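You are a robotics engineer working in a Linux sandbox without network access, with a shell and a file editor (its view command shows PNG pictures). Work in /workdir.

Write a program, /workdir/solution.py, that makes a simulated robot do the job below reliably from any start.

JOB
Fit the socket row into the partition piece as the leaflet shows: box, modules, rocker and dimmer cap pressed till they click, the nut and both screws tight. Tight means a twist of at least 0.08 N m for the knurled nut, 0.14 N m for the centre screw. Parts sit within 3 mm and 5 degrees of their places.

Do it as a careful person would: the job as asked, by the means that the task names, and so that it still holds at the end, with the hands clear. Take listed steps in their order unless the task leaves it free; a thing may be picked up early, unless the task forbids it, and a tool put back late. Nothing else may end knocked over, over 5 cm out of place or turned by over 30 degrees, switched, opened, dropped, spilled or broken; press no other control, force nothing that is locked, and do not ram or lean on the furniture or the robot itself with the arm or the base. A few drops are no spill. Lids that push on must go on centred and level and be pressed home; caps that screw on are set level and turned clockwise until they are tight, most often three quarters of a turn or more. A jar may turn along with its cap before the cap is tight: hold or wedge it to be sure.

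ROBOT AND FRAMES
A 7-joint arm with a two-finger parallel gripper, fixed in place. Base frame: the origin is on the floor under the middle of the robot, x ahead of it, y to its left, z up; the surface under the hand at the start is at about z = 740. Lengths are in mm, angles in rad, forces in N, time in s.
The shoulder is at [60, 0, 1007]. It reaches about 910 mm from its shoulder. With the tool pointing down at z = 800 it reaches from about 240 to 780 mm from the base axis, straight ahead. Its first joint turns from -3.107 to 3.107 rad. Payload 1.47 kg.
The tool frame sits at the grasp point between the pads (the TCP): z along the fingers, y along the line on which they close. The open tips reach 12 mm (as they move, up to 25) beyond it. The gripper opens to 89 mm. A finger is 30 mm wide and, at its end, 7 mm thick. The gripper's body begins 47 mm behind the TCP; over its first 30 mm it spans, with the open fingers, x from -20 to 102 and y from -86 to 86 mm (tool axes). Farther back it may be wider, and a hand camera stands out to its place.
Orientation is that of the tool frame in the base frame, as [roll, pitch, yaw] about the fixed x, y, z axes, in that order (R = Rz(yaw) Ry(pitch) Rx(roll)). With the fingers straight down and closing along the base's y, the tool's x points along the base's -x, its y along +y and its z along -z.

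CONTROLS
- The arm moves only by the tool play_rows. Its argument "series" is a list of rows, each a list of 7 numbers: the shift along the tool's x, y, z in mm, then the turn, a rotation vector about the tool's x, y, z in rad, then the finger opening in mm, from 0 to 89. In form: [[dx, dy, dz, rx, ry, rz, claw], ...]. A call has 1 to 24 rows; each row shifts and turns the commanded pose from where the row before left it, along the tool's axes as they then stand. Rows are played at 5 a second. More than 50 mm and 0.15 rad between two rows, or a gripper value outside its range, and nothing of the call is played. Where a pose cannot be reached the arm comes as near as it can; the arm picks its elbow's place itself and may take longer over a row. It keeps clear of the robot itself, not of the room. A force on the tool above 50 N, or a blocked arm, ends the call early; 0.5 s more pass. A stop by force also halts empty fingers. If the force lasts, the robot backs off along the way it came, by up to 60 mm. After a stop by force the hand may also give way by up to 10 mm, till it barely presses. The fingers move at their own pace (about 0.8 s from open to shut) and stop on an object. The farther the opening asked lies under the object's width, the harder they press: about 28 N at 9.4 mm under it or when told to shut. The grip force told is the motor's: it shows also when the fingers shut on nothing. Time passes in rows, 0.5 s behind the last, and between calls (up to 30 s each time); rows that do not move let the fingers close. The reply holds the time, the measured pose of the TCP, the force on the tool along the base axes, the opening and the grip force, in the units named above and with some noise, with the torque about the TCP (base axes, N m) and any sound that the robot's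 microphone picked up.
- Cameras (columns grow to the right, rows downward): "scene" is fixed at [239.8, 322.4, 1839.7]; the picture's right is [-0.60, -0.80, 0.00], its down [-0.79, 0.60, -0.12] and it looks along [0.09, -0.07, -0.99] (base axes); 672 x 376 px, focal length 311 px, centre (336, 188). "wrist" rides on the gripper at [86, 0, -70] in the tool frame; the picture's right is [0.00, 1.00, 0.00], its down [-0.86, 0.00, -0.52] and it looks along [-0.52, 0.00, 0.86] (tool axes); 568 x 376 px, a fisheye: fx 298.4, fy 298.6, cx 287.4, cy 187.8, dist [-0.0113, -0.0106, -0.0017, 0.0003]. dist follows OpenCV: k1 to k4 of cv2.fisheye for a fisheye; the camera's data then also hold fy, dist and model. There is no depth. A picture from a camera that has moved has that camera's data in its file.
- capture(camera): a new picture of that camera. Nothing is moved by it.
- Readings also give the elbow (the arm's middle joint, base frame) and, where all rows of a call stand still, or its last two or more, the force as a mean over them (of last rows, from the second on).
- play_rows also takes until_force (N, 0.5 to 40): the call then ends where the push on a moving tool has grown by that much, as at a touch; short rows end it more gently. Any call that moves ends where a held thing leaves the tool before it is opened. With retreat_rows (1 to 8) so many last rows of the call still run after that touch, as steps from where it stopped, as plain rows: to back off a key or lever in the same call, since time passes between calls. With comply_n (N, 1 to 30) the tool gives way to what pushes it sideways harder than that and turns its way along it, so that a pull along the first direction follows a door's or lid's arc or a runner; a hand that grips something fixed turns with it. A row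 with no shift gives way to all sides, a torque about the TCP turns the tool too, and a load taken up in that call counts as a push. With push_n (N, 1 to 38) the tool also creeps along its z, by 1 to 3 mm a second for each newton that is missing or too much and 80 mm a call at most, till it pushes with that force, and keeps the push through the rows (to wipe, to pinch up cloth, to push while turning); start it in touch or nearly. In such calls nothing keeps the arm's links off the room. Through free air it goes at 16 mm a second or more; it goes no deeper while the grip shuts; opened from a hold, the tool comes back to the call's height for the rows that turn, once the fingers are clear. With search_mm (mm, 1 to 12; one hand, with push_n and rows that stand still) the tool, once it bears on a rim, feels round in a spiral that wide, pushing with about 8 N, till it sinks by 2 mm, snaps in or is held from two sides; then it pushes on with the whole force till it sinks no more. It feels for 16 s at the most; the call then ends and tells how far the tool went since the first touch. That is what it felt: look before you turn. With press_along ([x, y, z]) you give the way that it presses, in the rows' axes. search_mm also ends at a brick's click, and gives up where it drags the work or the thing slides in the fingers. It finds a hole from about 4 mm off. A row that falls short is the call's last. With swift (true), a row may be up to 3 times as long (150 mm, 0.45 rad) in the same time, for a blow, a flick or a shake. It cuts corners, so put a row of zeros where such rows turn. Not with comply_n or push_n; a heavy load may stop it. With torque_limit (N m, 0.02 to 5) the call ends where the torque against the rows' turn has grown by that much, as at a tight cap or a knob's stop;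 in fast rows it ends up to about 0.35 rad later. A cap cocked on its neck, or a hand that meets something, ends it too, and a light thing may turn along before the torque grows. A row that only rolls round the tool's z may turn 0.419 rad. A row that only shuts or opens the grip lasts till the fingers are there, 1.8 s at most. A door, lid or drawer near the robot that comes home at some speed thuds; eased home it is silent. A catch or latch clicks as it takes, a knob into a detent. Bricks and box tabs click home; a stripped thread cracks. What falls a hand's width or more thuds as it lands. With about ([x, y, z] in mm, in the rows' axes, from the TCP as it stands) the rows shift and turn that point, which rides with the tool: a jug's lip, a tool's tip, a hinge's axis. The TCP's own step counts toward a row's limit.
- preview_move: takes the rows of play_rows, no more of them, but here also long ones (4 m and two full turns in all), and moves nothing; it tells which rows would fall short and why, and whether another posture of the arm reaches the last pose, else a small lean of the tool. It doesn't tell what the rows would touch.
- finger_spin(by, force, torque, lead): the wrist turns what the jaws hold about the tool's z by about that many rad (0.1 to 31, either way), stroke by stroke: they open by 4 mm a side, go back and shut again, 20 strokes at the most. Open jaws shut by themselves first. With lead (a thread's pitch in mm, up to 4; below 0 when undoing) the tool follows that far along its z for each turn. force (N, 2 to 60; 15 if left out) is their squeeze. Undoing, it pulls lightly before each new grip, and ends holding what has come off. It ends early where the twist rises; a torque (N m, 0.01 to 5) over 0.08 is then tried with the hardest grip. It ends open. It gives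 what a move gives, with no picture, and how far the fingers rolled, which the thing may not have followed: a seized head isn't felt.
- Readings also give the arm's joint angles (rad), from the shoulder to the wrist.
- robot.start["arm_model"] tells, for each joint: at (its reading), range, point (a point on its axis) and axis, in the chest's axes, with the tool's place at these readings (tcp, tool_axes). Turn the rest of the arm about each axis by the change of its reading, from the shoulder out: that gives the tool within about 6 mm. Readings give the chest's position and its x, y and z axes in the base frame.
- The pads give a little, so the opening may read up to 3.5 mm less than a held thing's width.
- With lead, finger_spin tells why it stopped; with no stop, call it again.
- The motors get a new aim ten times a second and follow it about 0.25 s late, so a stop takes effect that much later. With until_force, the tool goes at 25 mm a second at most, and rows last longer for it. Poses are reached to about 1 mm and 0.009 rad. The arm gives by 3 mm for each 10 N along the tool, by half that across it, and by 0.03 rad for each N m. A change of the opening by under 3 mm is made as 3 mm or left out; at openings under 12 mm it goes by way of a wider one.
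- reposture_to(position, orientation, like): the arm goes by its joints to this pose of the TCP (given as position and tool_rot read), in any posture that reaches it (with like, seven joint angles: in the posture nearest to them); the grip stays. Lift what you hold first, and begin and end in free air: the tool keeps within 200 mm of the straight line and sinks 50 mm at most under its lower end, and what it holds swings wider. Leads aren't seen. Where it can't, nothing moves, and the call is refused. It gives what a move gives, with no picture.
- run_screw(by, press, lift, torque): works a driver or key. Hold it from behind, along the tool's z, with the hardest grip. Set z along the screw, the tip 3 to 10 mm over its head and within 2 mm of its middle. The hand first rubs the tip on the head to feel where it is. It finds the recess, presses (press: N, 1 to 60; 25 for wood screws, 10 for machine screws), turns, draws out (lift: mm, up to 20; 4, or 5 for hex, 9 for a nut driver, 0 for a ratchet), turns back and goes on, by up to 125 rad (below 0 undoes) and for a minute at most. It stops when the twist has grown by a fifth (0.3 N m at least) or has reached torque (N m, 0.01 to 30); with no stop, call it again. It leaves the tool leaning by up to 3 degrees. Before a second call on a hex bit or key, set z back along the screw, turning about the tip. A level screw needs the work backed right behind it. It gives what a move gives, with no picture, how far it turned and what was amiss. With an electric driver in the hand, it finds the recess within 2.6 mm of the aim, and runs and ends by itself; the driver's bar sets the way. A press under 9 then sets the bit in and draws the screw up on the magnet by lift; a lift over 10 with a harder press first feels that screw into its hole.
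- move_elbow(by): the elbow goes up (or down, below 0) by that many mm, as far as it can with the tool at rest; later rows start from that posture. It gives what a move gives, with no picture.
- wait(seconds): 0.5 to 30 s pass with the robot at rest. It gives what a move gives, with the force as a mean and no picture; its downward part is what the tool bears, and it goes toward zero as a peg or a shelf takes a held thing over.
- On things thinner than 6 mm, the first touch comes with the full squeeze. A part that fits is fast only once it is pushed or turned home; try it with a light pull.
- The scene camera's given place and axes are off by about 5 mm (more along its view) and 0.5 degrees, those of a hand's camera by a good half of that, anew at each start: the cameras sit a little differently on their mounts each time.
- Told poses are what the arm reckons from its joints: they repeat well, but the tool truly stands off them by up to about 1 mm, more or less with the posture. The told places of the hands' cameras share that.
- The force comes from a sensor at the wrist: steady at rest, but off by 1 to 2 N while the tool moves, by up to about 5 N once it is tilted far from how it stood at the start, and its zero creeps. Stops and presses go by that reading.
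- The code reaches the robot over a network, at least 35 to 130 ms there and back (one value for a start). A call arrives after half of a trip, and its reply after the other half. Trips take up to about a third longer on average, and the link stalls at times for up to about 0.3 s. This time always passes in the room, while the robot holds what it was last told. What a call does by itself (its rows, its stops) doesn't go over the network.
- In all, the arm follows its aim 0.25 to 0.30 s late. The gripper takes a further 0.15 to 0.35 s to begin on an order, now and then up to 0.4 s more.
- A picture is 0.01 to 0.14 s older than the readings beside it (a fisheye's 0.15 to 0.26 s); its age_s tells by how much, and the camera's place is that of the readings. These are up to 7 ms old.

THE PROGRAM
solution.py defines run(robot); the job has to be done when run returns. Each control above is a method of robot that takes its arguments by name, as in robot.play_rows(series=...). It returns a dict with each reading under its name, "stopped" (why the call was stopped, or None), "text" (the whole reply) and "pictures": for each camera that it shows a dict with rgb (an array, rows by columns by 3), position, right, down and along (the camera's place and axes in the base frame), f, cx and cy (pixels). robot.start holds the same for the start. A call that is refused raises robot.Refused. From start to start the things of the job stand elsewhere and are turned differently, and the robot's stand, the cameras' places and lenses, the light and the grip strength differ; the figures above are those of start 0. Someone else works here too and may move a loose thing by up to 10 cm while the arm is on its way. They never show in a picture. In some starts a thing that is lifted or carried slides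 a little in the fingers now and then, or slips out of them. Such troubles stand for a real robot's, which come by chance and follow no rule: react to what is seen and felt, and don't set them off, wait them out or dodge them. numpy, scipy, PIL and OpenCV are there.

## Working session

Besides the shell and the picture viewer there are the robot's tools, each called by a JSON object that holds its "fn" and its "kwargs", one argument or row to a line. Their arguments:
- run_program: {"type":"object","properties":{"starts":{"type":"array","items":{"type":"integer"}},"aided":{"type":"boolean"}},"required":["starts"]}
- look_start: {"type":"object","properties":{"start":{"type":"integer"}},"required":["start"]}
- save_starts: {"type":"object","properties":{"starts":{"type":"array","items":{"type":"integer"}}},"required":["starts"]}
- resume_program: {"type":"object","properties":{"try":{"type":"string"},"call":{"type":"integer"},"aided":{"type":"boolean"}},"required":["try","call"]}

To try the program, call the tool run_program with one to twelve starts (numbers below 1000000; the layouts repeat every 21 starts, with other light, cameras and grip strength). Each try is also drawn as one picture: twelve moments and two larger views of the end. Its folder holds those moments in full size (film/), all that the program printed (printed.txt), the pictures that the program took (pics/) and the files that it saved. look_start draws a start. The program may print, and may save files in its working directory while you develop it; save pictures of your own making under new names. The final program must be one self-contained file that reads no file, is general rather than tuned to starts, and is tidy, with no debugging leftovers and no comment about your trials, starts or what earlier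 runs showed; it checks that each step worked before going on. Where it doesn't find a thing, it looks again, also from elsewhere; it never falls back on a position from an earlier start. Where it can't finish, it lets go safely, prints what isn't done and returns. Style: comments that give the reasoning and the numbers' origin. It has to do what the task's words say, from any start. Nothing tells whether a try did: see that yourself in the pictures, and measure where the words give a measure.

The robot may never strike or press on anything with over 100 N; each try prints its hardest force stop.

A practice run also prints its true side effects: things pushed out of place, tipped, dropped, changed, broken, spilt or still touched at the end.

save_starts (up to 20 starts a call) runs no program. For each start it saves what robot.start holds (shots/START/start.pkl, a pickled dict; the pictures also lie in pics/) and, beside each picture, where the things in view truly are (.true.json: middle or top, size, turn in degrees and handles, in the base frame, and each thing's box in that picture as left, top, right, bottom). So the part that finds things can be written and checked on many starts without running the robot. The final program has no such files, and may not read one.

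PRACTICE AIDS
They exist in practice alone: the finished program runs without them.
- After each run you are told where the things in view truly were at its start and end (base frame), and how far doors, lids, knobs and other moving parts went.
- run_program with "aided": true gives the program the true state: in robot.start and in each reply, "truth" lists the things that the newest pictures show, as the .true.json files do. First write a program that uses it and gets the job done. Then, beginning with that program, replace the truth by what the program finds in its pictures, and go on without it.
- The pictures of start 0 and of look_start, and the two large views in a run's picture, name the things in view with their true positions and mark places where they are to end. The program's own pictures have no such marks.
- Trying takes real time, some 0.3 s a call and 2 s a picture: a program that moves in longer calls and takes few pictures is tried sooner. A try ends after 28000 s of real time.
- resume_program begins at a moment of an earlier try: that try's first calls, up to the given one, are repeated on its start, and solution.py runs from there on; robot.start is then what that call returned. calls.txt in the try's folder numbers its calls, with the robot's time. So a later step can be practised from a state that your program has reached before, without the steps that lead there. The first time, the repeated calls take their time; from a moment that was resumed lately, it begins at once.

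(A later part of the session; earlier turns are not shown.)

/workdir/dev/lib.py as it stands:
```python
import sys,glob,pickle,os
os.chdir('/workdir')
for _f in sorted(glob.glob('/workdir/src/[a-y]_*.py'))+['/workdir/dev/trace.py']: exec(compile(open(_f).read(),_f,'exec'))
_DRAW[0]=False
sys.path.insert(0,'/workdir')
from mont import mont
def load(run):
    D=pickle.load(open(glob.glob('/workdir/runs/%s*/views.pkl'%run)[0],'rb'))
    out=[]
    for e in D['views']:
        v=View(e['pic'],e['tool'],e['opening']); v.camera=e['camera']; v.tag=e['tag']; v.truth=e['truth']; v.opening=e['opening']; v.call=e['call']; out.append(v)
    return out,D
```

```bash
cd /workdir && n=$(grep -n "saved finding" runs/063_start116/trace.txt | cut -d: -f1); sed -n "$n,\$p" runs/063_start116/trace.txt | grep -v "   fit\|squared" | cut -c1-210 | head -120
```

```text
== saved finding the parts at call 64
grip dimmer module heading 0.0 lean 0.01528727445971588 opening 26.0 tool [ 0.    0.   64.62] 10.0 False cost 15.0
  #65 rows3  t 124.4 [648.9, 312.3, 852.1] F [-0.2, -0.1, 0.2] w 88.8 0.2 j3 0.01 
  #66 reposture_to  t 126.2 [499.0, 270.3, 895.2] F [-0.1, 0.0, 0.1] w 88.8 0.1 j3 0.03 
  #67 rows1  t 127.1 [499.0, 270.2, 895.4] F [-0.2, 0.3, 0.2] w 88.8 0.0 j3 0.03 
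  #68 capture 19 None
  #69 rows3  t 131.6 [499.0, 270.2, 895.4] F [-0.2, 0.2, 0.1] w 25.7 0.1 j3 0.03 
  #70 rows1  t 132.5 [499.4, 270.5, 880.5] F [0.3, -0.1, 0.5] w 25.7 0.0 j3 0.04 
  #71 rows13 {'until_force': 6} t 136.2 [499.6, 270.1, 805.3] F [0.0, 0.1, 0.2] w 25.7 0.0 j3 0.04 
  #72 rows3  t 138.1 [499.6, 270.1, 805.4] F [0.5, 0.1, 0.5] w 9.7 27.7 j3 0.04 
  #73 rows24 {'until_force': 12} t 143.6 [470.7, 271.9, 833.6] F [-0.3, -0.1, -0.8] w 9.7 27.5 j3 0.25 
  #74 rows23 {'until_force': 12} t 149.0 [465.0, 266.8, 888.3] F [0.1, 0.1, -1.1] w 9.7 27.7 j3 1.71 
  #75 rows2  t 150.1 [464.0, 266.1, 923.0] F [0.0, -0.4, -0.8] w 9.7 28.0 j3 2.52 
  #76 rows6  t 152.0 [464.9, 265.5, 923.8] F [0.0, 0.0, -0.5] w 9.7 27.3 j3 2.62 
  #77 rows1  t 152.9 [464.8, 266.0, 923.7] F [0.0, 0.1, -0.6] w 9.7 28.2 j3 2.63 
  #78 capture 20 dimmer module
in hand [-0.56 -0.15 64.86] [ 0.05 -0.06  0.26]
  #79 rows6  t 158.0 [487.7, 307.0, 1051.2] F [-0.1, 0.1, -0.9] w 9.7 28.3 j3 2.54 
  #80 move_elbow {'by': 100} t 159.0 [488.1, 307.1, 1051.3] F [-0.1, -0.3, -0.9] w 9.7 27.6 j3 2.54 out of reach, approached as far as the arm can: row 1
  #81 rows6  t 161.0 [531.8, 341.3, 1098.1] F [-0.1, -0.1, -0.5] w 9.7 28.5 j3 2.55 
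  #82 move_elbow {'by': 100} t 162.0 [531.7, 341.2, 1098.4] F [-0.1, -0.2, -0.6] w 9.7 27.6 j3 2.55 out of reach, approached as far as the arm can: row 1
  #83 rows6  t 163.9 [546.6, 401.5, 979.4] F [0.0, 0.0, -0.3] w 9.7 27.8 j3 2.53 
  #84 move_elbow {'by': 100} t 165.1 [546.6, 402.4, 979.1] F [-0.3, 0.2, -0.6] w 9.7 28.4 j3 2.81 out of reach, approached as far as the arm can: row 1
  #85 rows5  t 166.8 [521.7, 462.2, 895.5] F [-0.1, -0.2, -0.8] w 9.7 28.0 j3 2.51 
  #86 move_elbow {'by': 100} t 167.9 [521.4, 462.0, 895.1] F [0.3, -0.2, -0.5] w 9.7 27.7 j3 2.69 out of reach, approached as far as the arm can: row 1
  #87 rows1  t 169.7 [521.6, 462.2, 933.8] F [-0.1, 0.0, -0.7] w 9.7 28.2 j3 2.66 
  #88 rows13  t 173.0 [342.6, 282.5, 1118.5] F [0.3, 0.1, -0.6] w 9.7 27.6 j3 2.63 
  #89 rows6  t 176.0 [447.7, 333.6, 1104.4] F [-0.2, 0.0, -0.4] w 9.7 27.5 j3 2.21 
  #90 move_elbow {'by': 100} t 177.0 [447.7, 333.6, 1104.4] F [-0.4, 0.3, -0.4] w 9.7 27.4 j3 2.21 out of reach, approached as far as the arm can: row 1
  #91 rows6  t 178.9 [496.3, 389.4, 992.3] F [0.0, 0.1, 0.0] w 9.7 28.1 j3 2.35 
  #92 move_elbow {'by': 100} t 180.1 [495.7, 390.0, 992.1] F [0.1, 0.1, -0.2] w 9.7 28.2 j3 2.54 out of reach, approached as far as the arm can: row 1
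  #93 rows6  t 181.9 [520.5, 462.6, 895.4] F [-0.1, 0.2, -0.9] w 9.7 27.5 j3 2.48 
  #94 move_elbow {'by': 100} t 183.0 [520.5, 462.1, 895.5] F [0.0, 0.0, -0.8] w 9.7 27.7 j3 2.63 out of reach, approached as far as the arm can: row 1
  #95 rows1  t 184.8 [520.9, 462.3, 934.1] F [0.1, 0.1, -0.4] w 9.7 27.8 j3 2.60 
  #96 rows13  t 188.9 [342.1, 282.9, 1120.2] F [0.0, 0.2, -0.5] w 9.7 28.4 j3 2.63 
  #97 rows6  t 191.3 [346.9, 297.4, 1109.4] F [-0.3, 0.1, -0.6] w 9.7 27.7 j3 2.53 
  #98 move_elbow {'by': 100} t 192.3 [347.2, 297.5, 1109.1] F [0.0, 0.1, -0.4] w 9.7 27.3 j3 2.53 out of reach, approached as far as the arm can: row 1
  #99 rows6  t 194.4 [386.6, 328.7, 1132.1] F [-0.1, 0.1, -0.5] w 9.7 27.8 j3 2.48 
  #100 move_elbow {'by': 100} t 195.3 [386.6, 328.4, 1132.4] F [0.1, -0.1, -0.4] w 9.7 28.3 j3 2.48 out of reach, approached as far as the arm can: row 1
  #101 rows6  t 197.4 [463.2, 405.0, 1049.7] F [0.0, 0.0, -0.5] w 9.7 28.0 j3 2.47 
  #102 move_elbow {'by': 100} t 198.4 [463.1, 404.9, 1050.1] F [0.1, 0.0, -0.4] w 9.7 27.6 j3 2.47 out of reach, approached as far as the arm can: row 1
  #103 rows6  t 200.4 [520.4, 461.1, 936.5] F [0.1, 0.0, -0.9] w 9.7 27.7 j3 2.58 
  #104 move_elbow {'by': 100} t 201.5 [520.9, 462.4, 937.3] F [-0.1, 0.3, -0.3] w 9.7 27.2 j3 2.77 out of reach, approached as far as the arm can: row 1
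  #105 rows3  t 203.0 [521.7, 462.5, 895.1] F [0.1, -0.2, -0.4] w 9.7 27.8 j3 2.63 
  #106 move_elbow {'by': 100} t 204.1 [521.8, 462.3, 895.4] F [0.0, -0.2, -0.5] w 9.7 27.9 j3 2.81 out of reach, approached as far as the arm can: row 1
  #107 rows1  t 205.9 [521.9, 461.4, 933.6] F [-0.1, 0.2, -0.6] w 9.7 28.2 j3 2.67 
  #108 rows13  t 210.2 [342.9, 283.7, 1120.4] F [0.1, -0.2, -0.5] w 9.7 28.5 j3 2.60 
  #109 rows6  t 212.7 [364.4, 299.5, 1219.2] F [-0.1, 0.2, -0.5] w 9.7 27.9 j3 2.35 
  #110 move_elbow {'by': 100} t 213.7 [364.7, 299.2, 1219.0] F [0.4, 0.2, -0.5] w 9.7 27.2 j3 2.35 out of reach, approached as far as the arm can: row 1
  #111 rows6  t 215.7 [380.2, 321.6, 1238.7] F [-0.2, 0.1, -0.5] w 9.7 27.4 j3 2.45 
  #112 move_elbow {'by': 100} t 216.7 [380.3, 321.5, 1239.4] F [-0.3, 0.2, -0.6] w 9.7 28.1 j3 2.45 out of reach, approached as far as the arm can: row 1
  #113 rows6  t 218.6 [447.5, 388.5, 1137.8] F [-0.3, -0.3, 0.0] w 9.7 27.9 j3 2.38 
  #114 move_elbow {'by': 100} t 219.6 [447.4, 388.4, 1137.2] F [-0.3, -0.1, -0.5] w 9.7 28.0 j3 2.38 out of reach, approached as far as the arm can: row 1
  #115 rows6  t 221.5 [497.5, 439.0, 1009.1] F [-0.1, -0.1, -0.2] w 9.7 27.6 j3 2.48 
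  #116 move_elbow {'by': 100} t 222.7 [497.2, 439.2, 1009.2] F [-0.3, 0.1, -0.6] w 9.7 28.1 j3 2.65 out of reach, approached as far as the arm can: row 1
  #117 rows5  t 224.4 [521.3, 462.3, 895.3] F [-0.2, -0.2, -0.3] w 9.7 27.4 j3 2.62 
  #118 move_elbow {'by': 100} t 225.5 [521.6, 461.6, 895.6] F [0.2, -0.3, -0.9] w 9.7 27.8 j3 2.83 out of reach, approached as far as the arm can: row 1
  #119 rows1  t 227.3 [520.6, 462.1, 934.0] F [0.2, 0.1, -0.4] w 9.7 28.0 j3 2.68 
  #120 rows13  t 231.4 [342.4, 284.7, 1120.5] F [-0.2, -0.2, -0.7] w 9.7 28.0 j3 2.60 
TROUBLE the arm finds no way
== saved trouble120 at call 120
  #121 rows1  t 232.3 [342.5, 284.6, 1120.4] F [-0.1, -0.2, -0.7] w 9.7 28.0 j3 2.60 
  #122 rows6  t 236.8 [446.3, 334.4, 1104.8] F [0.1, 0.0, -0.3] w 9.7 27.3 j3 2.26 
  #123 move_elbow {'by': 100} t 237.8 [446.4, 334.3, 1104.6] F [0.1, 0.3, -0.5] w 9.7 27.8 j3 2.26 out of reach, approached as far as the arm can: row 1
  #124 rows6  t 239.7 [495.7, 389.4, 991.7] F [0.1, -0.1, -0.2] w 9.7 27.7 j3 2.33 
  #125 move_elbow {'by': 100} t 240.8 [494.9, 390.0, 991.9] F [-0.1, 0.1, -0.1] w 9.7 28.1 j3 2.52 out of reach, approached as far as the arm can: row 1
  #126 rows6  t 242.7 [520.4, 461.7, 896.6] F [0.0, -0.1, -0.6] w 9.7 28.2 j3 2.47 
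  #127 move_elbow {'by': 100} t 244.1 [520.2, 461.3, 895.9] F [0.2, -0.3, -0.4] w 9.7 27.9 j3 3.04 out of reach, approached as far as the arm can: row 1
  #128 rows2  t 246.1 [521.5, 461.2, 935.2] F [-0.1, -0.2, -0.5] w 9.7 27.9 j3 2.91 
  #129 rows13  t 249.4 [342.5, 282.1, 1119.8] F [-0.1, 0.0, -0.3] w 9.7 28.0 j3 2.64 
  #130 rows6  t 251.6 [447.5, 330.4, 1109.7] F [0.5, -0.5, -0.1] w 9.7 28.2 j3 2.23 
  #131 move_elbow {'by': 100} t 252.5 [446.7, 330.8, 1109.0] F [0.0, 0.3, -0.4] w 9.7 28.2 j3 2.23 out of reach, approached as far as the arm can: row 1
  #132 rows6  t 254.4 [496.6, 386.5, 998.5] F [-0.1, -0.1, -0.2] w 9.7 27.2 j3 2.37 
  #133 move_elbow {'by': 100} t 255.6 [496.0, 386.6, 998.3] F [0.0, -0.1, -0.4] w 9.7 28.0 j3 2.54 out of reach, approached as far as the arm can: row 1
  #134 rows6  t 257.6 [520.5, 458.1, 894.9] F [0.1, 0.1, -0.6] w 9.7 27.5 j3 2.50 
  #135 move_elbow {'by': 100} t 258.7 [520.8, 457.7, 895.1] F [0.0, 0.5, -0.6] w 9.7 27.7 j3 2.65 out of reach, approached as far as the arm can: row 1
  #136 rows1  t 259.6 [521.4, 461.8, 894.7] F [0.1, 0.0, -0.7] w 9.7 28.4 j3 2.64 
  #137 move_elbow {'by': 100} t 260.7 [521.3, 461.3, 895.2] F [-0.2, 0.0, -0.4] w 9.7 27.9 j3 2.80 out of reach, approached as far as the arm can: row 1
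  #138 rows1  t 262.5 [520.9, 461.1, 934.8] F [0.0, 0.0, -0.5] w 9.7 27.8 j3 2.66 
  #139 rows13  t 265.8 [343.4, 280.8, 1119.6] F [-0.1, -0.2, -0.8] w 9.7 27.5 j3 2.58 
  #140 rows6  t 268.0 [350.4, 295.7, 1090.5] F [-0.3, 0.3, -0.4] w 9.7 27.6 j3 2.46 
  #141 move_elbow {'by': 100} t 269.0 [350.1, 295.4, 1089.6] F [-0.2, 0.1, -0.6] w 9.7 27.5 j3 2.46 out of reach, approached as far as the arm can: row 1
  #142 rows6  t 271.0 [373.7, 310.0, 1141.2] F [-0.1, -0.1, -0.3] w 9.7 27.8 j3 2.46 
  #143 move_elbow {'by': 100} t 272.0 [373.8, 309.9, 1140.9] F [0.0, -0.4, -0.3] w 9.7 27.3 j3 2.46 out of reach, approached as far as the arm can: row 1
  #144 rows6  t 274.7 [452.1, 390.1, 1066.1] F [0.3, 0.0, -0.1] w 9.7 28.1 j3 2.42 
  #145 move_elbow {'by': 100} t 275.7 [452.2, 390.1, 1065.9] F [0.1, -0.2, -0.5] w 9.7 28.1 j3 2.42 out of reach, approached as far as the arm can: row 1
  #146 rows6  t 277.7 [512.5, 452.7, 956.5] F [-0.3, -0.4, -0.4] w 9.7 28.0 j3 2.48 
  #147 move_elbow {'by': 100} t 278.9 [512.7, 452.8, 956.9] F [0.2, -0.1, -0.5] w 9.7 28.3 j3 2.68 out of reach, approached as far as the arm can: row 1
  #148 rows4  t 280.3 [520.1, 460.6, 895.6] F [-0.1, -0.1, -0.3] w 9.7 27.3 j3 2.57 
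  #149 move_elbow {'by': 100} t 281.5 [520.3, 461.3, 895.5] F [0.1, 0.0, -0.1] w 9.7 27.8 j3 2.74 out of reach, approached as far as the arm can: row 1
  #150 rows2  t 282.8 [520.4, 460.9, 935.4] F [0.1, 0.1, -0.4] w 9.7 27.8 j3 2.62 
  #151 rows13  t 286.9 [342.4, 282.3, 1121.0] F [-0.3, 0.1, -0.5] w 9.7 28.0 j3 2.63 
  #152 rows6  t 289.3 [364.8, 296.7, 1219.2] F [0.0, 0.0, 0.1] w 9.7 27.9 j3 2.40 
  #153 move_elbow {'by': 100} t 290.3 [364.9, 296.8, 1218.9] F [0.0, -0.2, -0.2] w 9.7 27.8 j3 2.40 out of reach, approached as far as the arm can: row 1
  #154 rows6  t 293.0 [368.3, 306.6, 1254.8] F [0.2, 0.0, -0.5] w 9.7 28.2 j3 2.33 
  #155 move_elbow {'by': 100} t 294.0 [368.4, 306.7, 1254.8] F [0.1, 0.3, -0.7] w 9.7 28.1 j3 2.33 out of reach, approached as far as the arm can: row 1
  #156 rows6  t 296.0 [434.9, 374.3, 1162.0] F [-0.1, -0.3, -0.7] w 9.7 27.9 j3 2.32 
  #157 move_elbow {'by': 100} t 297.4 [434.9, 374.0, 1161.3] F [-0.1, -0.2, -0.4] w 9.7 28.0 j3 2.87 out of reach, approached as far as the arm can: row 1
  #158 rows6  t 299.4 [486.3, 426.1, 1045.5] F [0.2, 0.0, -0.3] w 9.7 27.8 j3 2.57 
  #159 move_elbow {'by': 100} t 300.7 [486.0, 426.5, 1045.8] F [0.1, 0.0, -0.4] w 9.7 27.6 j3 2.98 out of reach, approached as far as the arm can: row 1
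  #160 rows6  t 302.6 [519.6, 459.9, 907.5] F [0.1, -0.2, -0.1] w 9.7 28.1 j3 2.59 
  #161 move_elbow {'by': 100} t 303.7 [518.8, 459.3, 906.1] F [0.1, 0.0, 0.0] w 9.7 27.2 j3 2.76 out of reach, approached as far as the arm can: row 1
  #162 rows1  t 304.6 [520.7, 461.6, 896.2] F [-0.3, -0.2, -0.6] w 9.7 27.7 j3 2.76 
  #163 move_elbow {'by': 100} t 305.9 [520.6, 461.3, 895.8] F [-0.2, -0.1, -0.5] w 9.7 28.4 j3 3.02 out of reach, approached as far as the arm can: row 1
  #164 rows1  t 307.7 [521.0, 461.3, 934.6] F [0.1, 0.0, -0.6] w 9.7 27.6 j3 2.91 
  #165 rows13  t 311.8 [343.3, 282.4, 1120.4] F [0.1, -0.1, -0.2] w 9.7 28.0 j3 2.64 
TROUBLE in recover the arm finds no way
  #166 rows1  t 312.7 [343.2, 282.4, 1120.2] F [0.4, -0.1, -0.2] w 9.7 28.1 j3 2.64 
  #167 rows6  t 317.3 [448.0, 330.2, 1111.5] F [0.1, -0.1, -0.5] w 9.7 27.3 j3 2.24 
  #168 move_elbow {'by': 100} t 318.3 [448.1, 330.5, 1111.5] F [0.2, -0.4, 0.1] w 9.7 27.3 j3 2.24 out of reach, approached as far as the arm can: row 1
  #169 rows6  t 320.2 [496.6, 386.3, 1001.1] F [-0.2, 0.4, 0.1] w 9.7 28.2 j3 2.36 
  #170 move_elbow {'by': 100} t 321.3 [496.4, 385.9, 1000.9] F [-0.1, -0.1, -0.2] w 9.7 27.6 j3 2.54 out of reach, approached as far as the arm can: row 1
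  #171 rows6  t 323.4 [520.5, 457.6, 895.4] F [-0.2, 0.0, -0.3] w 9.7 27.3 j3 2.51 
  #172 move_elbow {'by': 100} t 324.4 [520.6, 457.1, 895.5] F [-0.3, 0.0, -0.2] w 9.7 28.0 j3 2.64 out of reach, approached as far as the arm can: row 1
  #173 rows1  t 325.3 [520.7, 461.4, 895.2] F [0.0, 0.1, -0.3] w 9.7 27.9 j3 2.62 
  #174 move_elbow {'by': 100} t 326.5 [520.6, 461.8, 895.8] F [0.1, -0.2, -0.2] w 9.7 28.0 j3 2.77 out of reach, approached as far as the arm can: row 1
  #175 rows1  t 328.3 [520.8, 461.8, 934.5] F [0.1, 0.2, -0.3] w 9.7 27.9 j3 2.66 
  #176 rows13  t 332.4 [341.4, 283.5, 1120.7] F [-0.1, 0.3, -0.5] w 9.7 27.7 j3 2.58 
  #177 rows6  t 335.3 [444.9, 336.0, 1100.1] F [0.1, 0.2, -0.3] w 9.7 28.4 j3 2.24 
  #178 move_elbow {'by': 100} t 336.3 [445.0, 336.1, 1100.0] F [0.0, 0.3, -0.4] w 9.7 27.8 j3 2.24 out of reach, approached as far as the arm can: row 1
```

```bash
cd /workdir && show(){ awk -v a=$2 -v b=$3 '{ if (match($0,/#[0-9]+ /)) n=substr($0,RSTART+1,RLENGTH-2)+0; if (n>=a && n<=b && $0 !~ /^   fit/) print substr($0,1,200) }' runs/$1/trace.txt | sed -e "s/'press_along': \[[^]]*\]//"; echo; }; show 063_start114 84 125; cat dev/lastv.py; cat dev/st.py
```

```text
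  #84 rows3  t 141.8 [524.1, -279.6, 769.9] F [-0.1, -0.2, 0.1] w 48.1 0.1 j3 0.00 
  #85 rows3  t 142.9 [523.2, -279.4, 809.8] F [0.1, -0.4, 0.0] w 48.1 0.1 j3 0.01 
  #86 rows2  t 144.1 [524.1, -279.3, 860.4] F [-0.2, -0.7, 0.3] w 48.1 0.1 j3 0.01 
rake first screw [ 0.16 70.    0.  ] 35.00000000000001
  #87 reposture_to  t 154.7 [495.5, -130.4, 855.8] F [0.5, 0.1, 0.6] w 48.1 0.0 j3 -0.03 
  #88 rows3  t 156.6 [495.6, -130.6, 856.1] F [0.6, -0.1, 0.6] w 0.0 21.3 j3 -0.03 
  #89 rows18 {'until_force': 4} t 160.8 [495.6, -182.4, 781.9] F [0.4, 0.1, 0.5] w 0.0 21.2 j3 -0.12 
  #90 rows11 {'until_force': 3} t 163.4 [496.1, -190.6, 770.2] F [0.5, -0.1, 1.5] w 0.0 21.7 j3 -0.13 stopped in row 10: FORCE
  #91 rows24 {'until_force': 10, 'push_n': 5, } t 168.8 [496.0, -143.6, 768.5] F [0.7, -1.5, 4.6] w 0.0 21.8 j3 -0.08 
  #92 rows11 {'until_force': 10, 'push_n': 5, } t 171.5 [495.6, -121.4, 768.6] F [0.4, -2.2, 5.1] w 0.0 21.5 j3 -0.06 
  #93 rows8  t 173.7 [496.0, -56.7, 857.1] F [0.5, 0.1, 0.6] w 0.0 21.3 j3 0.05 
  #94 rows3  t 175.9 [496.0, -56.8, 857.0] F [0.4, 0.0, 0.9] w 88.7 0.1 j3 0.05 
  #95 reposture_to  t 177.6 [427.2, -46.6, 975.4] F [-0.1, -0.1, 0.4] w 88.7 0.0 j3 -0.01 
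  #96 rows1  t 178.3 [427.3, -46.6, 975.4] F [-0.2, -0.2, 0.4] w 88.7 0.1 j3 -0.01 
  #97 capture 22 None
  #98 reposture_to  t 179.6 [390.1, -169.6, 967.8] F [0.4, 0.4, 0.7] w 88.7 0.0 j3 -0.01 
  #99 rows1  t 180.3 [390.0, -169.2, 967.3] F [0.2, 0.2, 0.5] w 88.7 0.1 j3 -0.00 
  #100 capture 23 None
  #101 reposture_to  t 181.8 [529.2, -173.0, 967.5] F [-0.2, 0.0, 0.8] w 88.7 0.1 j3 0.03 
  #102 rows1  t 182.5 [528.4, -173.6, 967.5] F [0.0, -0.1, 0.6] w 88.7 0.0 j3 0.02 
  #103 capture 24 None
  #104 reposture_to  t 183.7 [526.6, -42.3, 967.5] F [-0.3, 0.3, 0.7] w 88.7 0.0 j3 0.00 
  #105 rows1  t 184.4 [526.3, -42.8, 967.5] F [0.1, 0.3, 0.4] w 88.7 0.0 j3 0.00 
  #106 capture 25 None
  #107 reposture_to  t 185.7 [457.0, -106.5, 967.5] F [0.2, 0.1, 0.9] w 88.7 0.1 j3 -0.01 
  #108 rows1  t 186.4 [457.2, -106.5, 967.5] F [0.0, 0.1, 0.7] w 88.7 0.2 j3 -0.01 
  #109 capture 26 None
brass spot 0.99268097 [ -88.5 -109.5]
  #110 reposture_to  t 188.1 [391.6, -28.2, 871.7] F [-0.1, 0.0, -0.1] w 88.7 0.0 j3 0.00 
  #111 rows1  t 188.9 [392.0, -28.6, 872.0] F [-0.1, 0.0, 0.1] w 88.7 0.2 j3 0.00 
  #112 capture 27 None
   screw fit [379.44 -28.7  740.3 ] -81.44837028334173 [np.float64(0.485), np.float64(0.478)] 0.60731447
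brass spot 0.9392376 [-103.5 -106.5]
  #113 reposture_to  t 189.8 [395.4, -12.8, 871.6] F [0.0, 0.0, 0.1] w 88.7 0.1 j3 0.02 
  #114 rows1  t 190.6 [395.3, -13.1, 871.7] F [-0.2, 0.0, 0.3] w 88.7 0.1 j3 0.02 
  #115 capture 28 None
   screw fit [380.96 -20.27 740.3 ] -82.38987591120303 [np.float64(0.477), np.float64(0.448)] 0.58239144
brass spot 0.91093576 [  27. -129.]
  #116 reposture_to  t 192.0 [349.5, -136.2, 860.8] F [0.1, 0.0, 0.4] w 88.7 0.1 j3 -0.01 
  #117 rows1  t 192.7 [349.9, -136.1, 861.0] F [0.1, -0.1, 0.5] w 88.7 0.0 j3 -0.00 
  #118 capture 29 None
   screw fit [ 358.9  -150.44  740.3 ] -87.01968135953553 [np.float64(0.438), np.float64(0.446)] 0.7572623
brass spot 0.90456045 [  55.5 -133.5]
  #119 reposture_to  t 193.8 [345.2, -162.8, 860.1] F [-0.3, -0.1, 0.3] w 88.7 0.1 j3 -0.02 
  #120 rows1  t 194.6 [345.2, -162.5, 860.2] F [-0.1, 0.0, 0.4] w 88.7 0.1 j3 -0.02 
  #121 capture 30 None
   screw fit [ 358.38 -167.46  740.3 ] 80.36990462686961 [np.float64(0.502), np.float64(0.458)] 0.4680663
brass spot 0.900022 [   6.  -124.5]
  #122 reposture_to  t 197.0 [346.8, 265.6, 1037.5] F [0.0, -0.3, 0.2] w 88.7 0.0 j3 0.00 
  #123 rows1  t 197.8 [346.9, 265.2, 1037.0] F [0.0, -0.3, 0.3] w 88.7 0.0 j3 0.00 
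  #124 capture 31 None
  #125 reposture_to  t 199.5 [448.5, 61.9, 1056.3] F [0.0, 0.1, 0.0] w 88.7 0.0 j3 0.00 

from lib import *
# lastv.py out run:index ...   montage of saved views
ims=[];lab=[]
for a in sys.argv[1:]:
    run,idx=a.split(':'); V,D=load(run)
    for i in idx.split(','): ims.append(V[int(i)].data['rgb'][...,::-1].copy()); lab.append(run+':'+i)
mont(ims,2 if len(ims)<=4 else 3,'v/a.png',1.0,lab)
exec(open('/workdir/dev/lib.py').read())
import types,time
def state(run,tag):
    d,ch,aim,opening,n=pickle.load(open(glob.glob('/workdir/runs/%s*/state_%s.pkl'%(run,tag))[0],'rb'))
    b=Job.__new__(Job); b.__dict__.update(d); b.chain=Chain.__new__(Chain); b.chain.__dict__.update(ch)
    b.arm=types.SimpleNamespace(width=88.,aim=aim,pose=aim); return b
```

View /workdir/runs/063_start114/film.png

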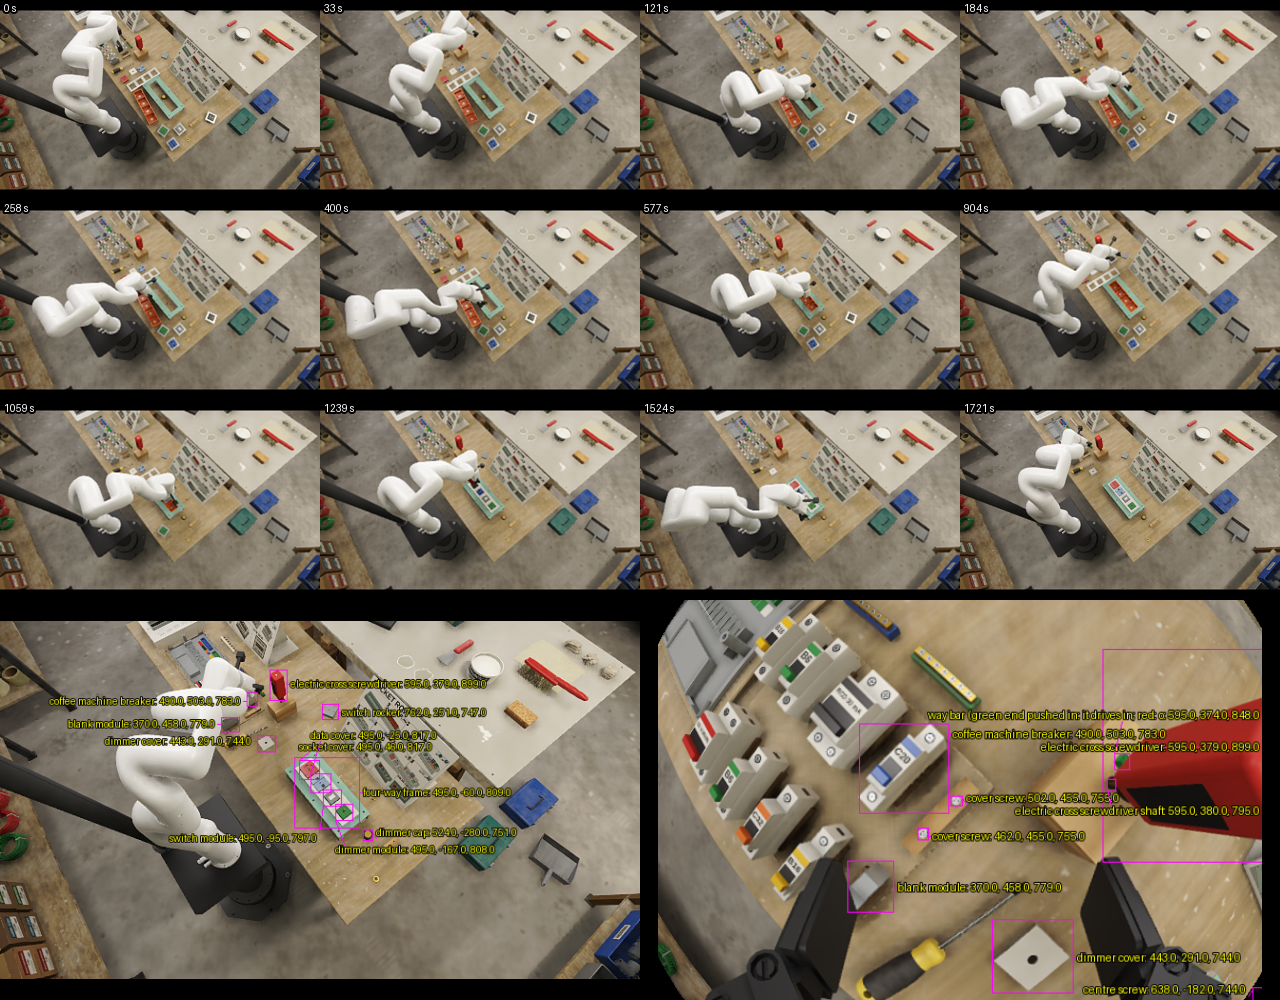

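```bash
cd /workdir && wc -l src/*.py && cat build.sh
```

```text
   268 src/a_arm.py
   271 src/b_shapes.py
   189 src/c_vision.py
    56 src/d_screw.py
   195 src/d_survey.py
   360 src/e_bench.py
   299 src/f_hand.py
   234 src/g_take.py
   392 src/h_job.py
    12 src/z_run.py
  2276 total
#!/bin/bash
# build.sh main.py : development build with tracing
cd /workdir; cat src/[a-y]_*.py dev/trace.py dev/aid.py "$@" > solution.py
```

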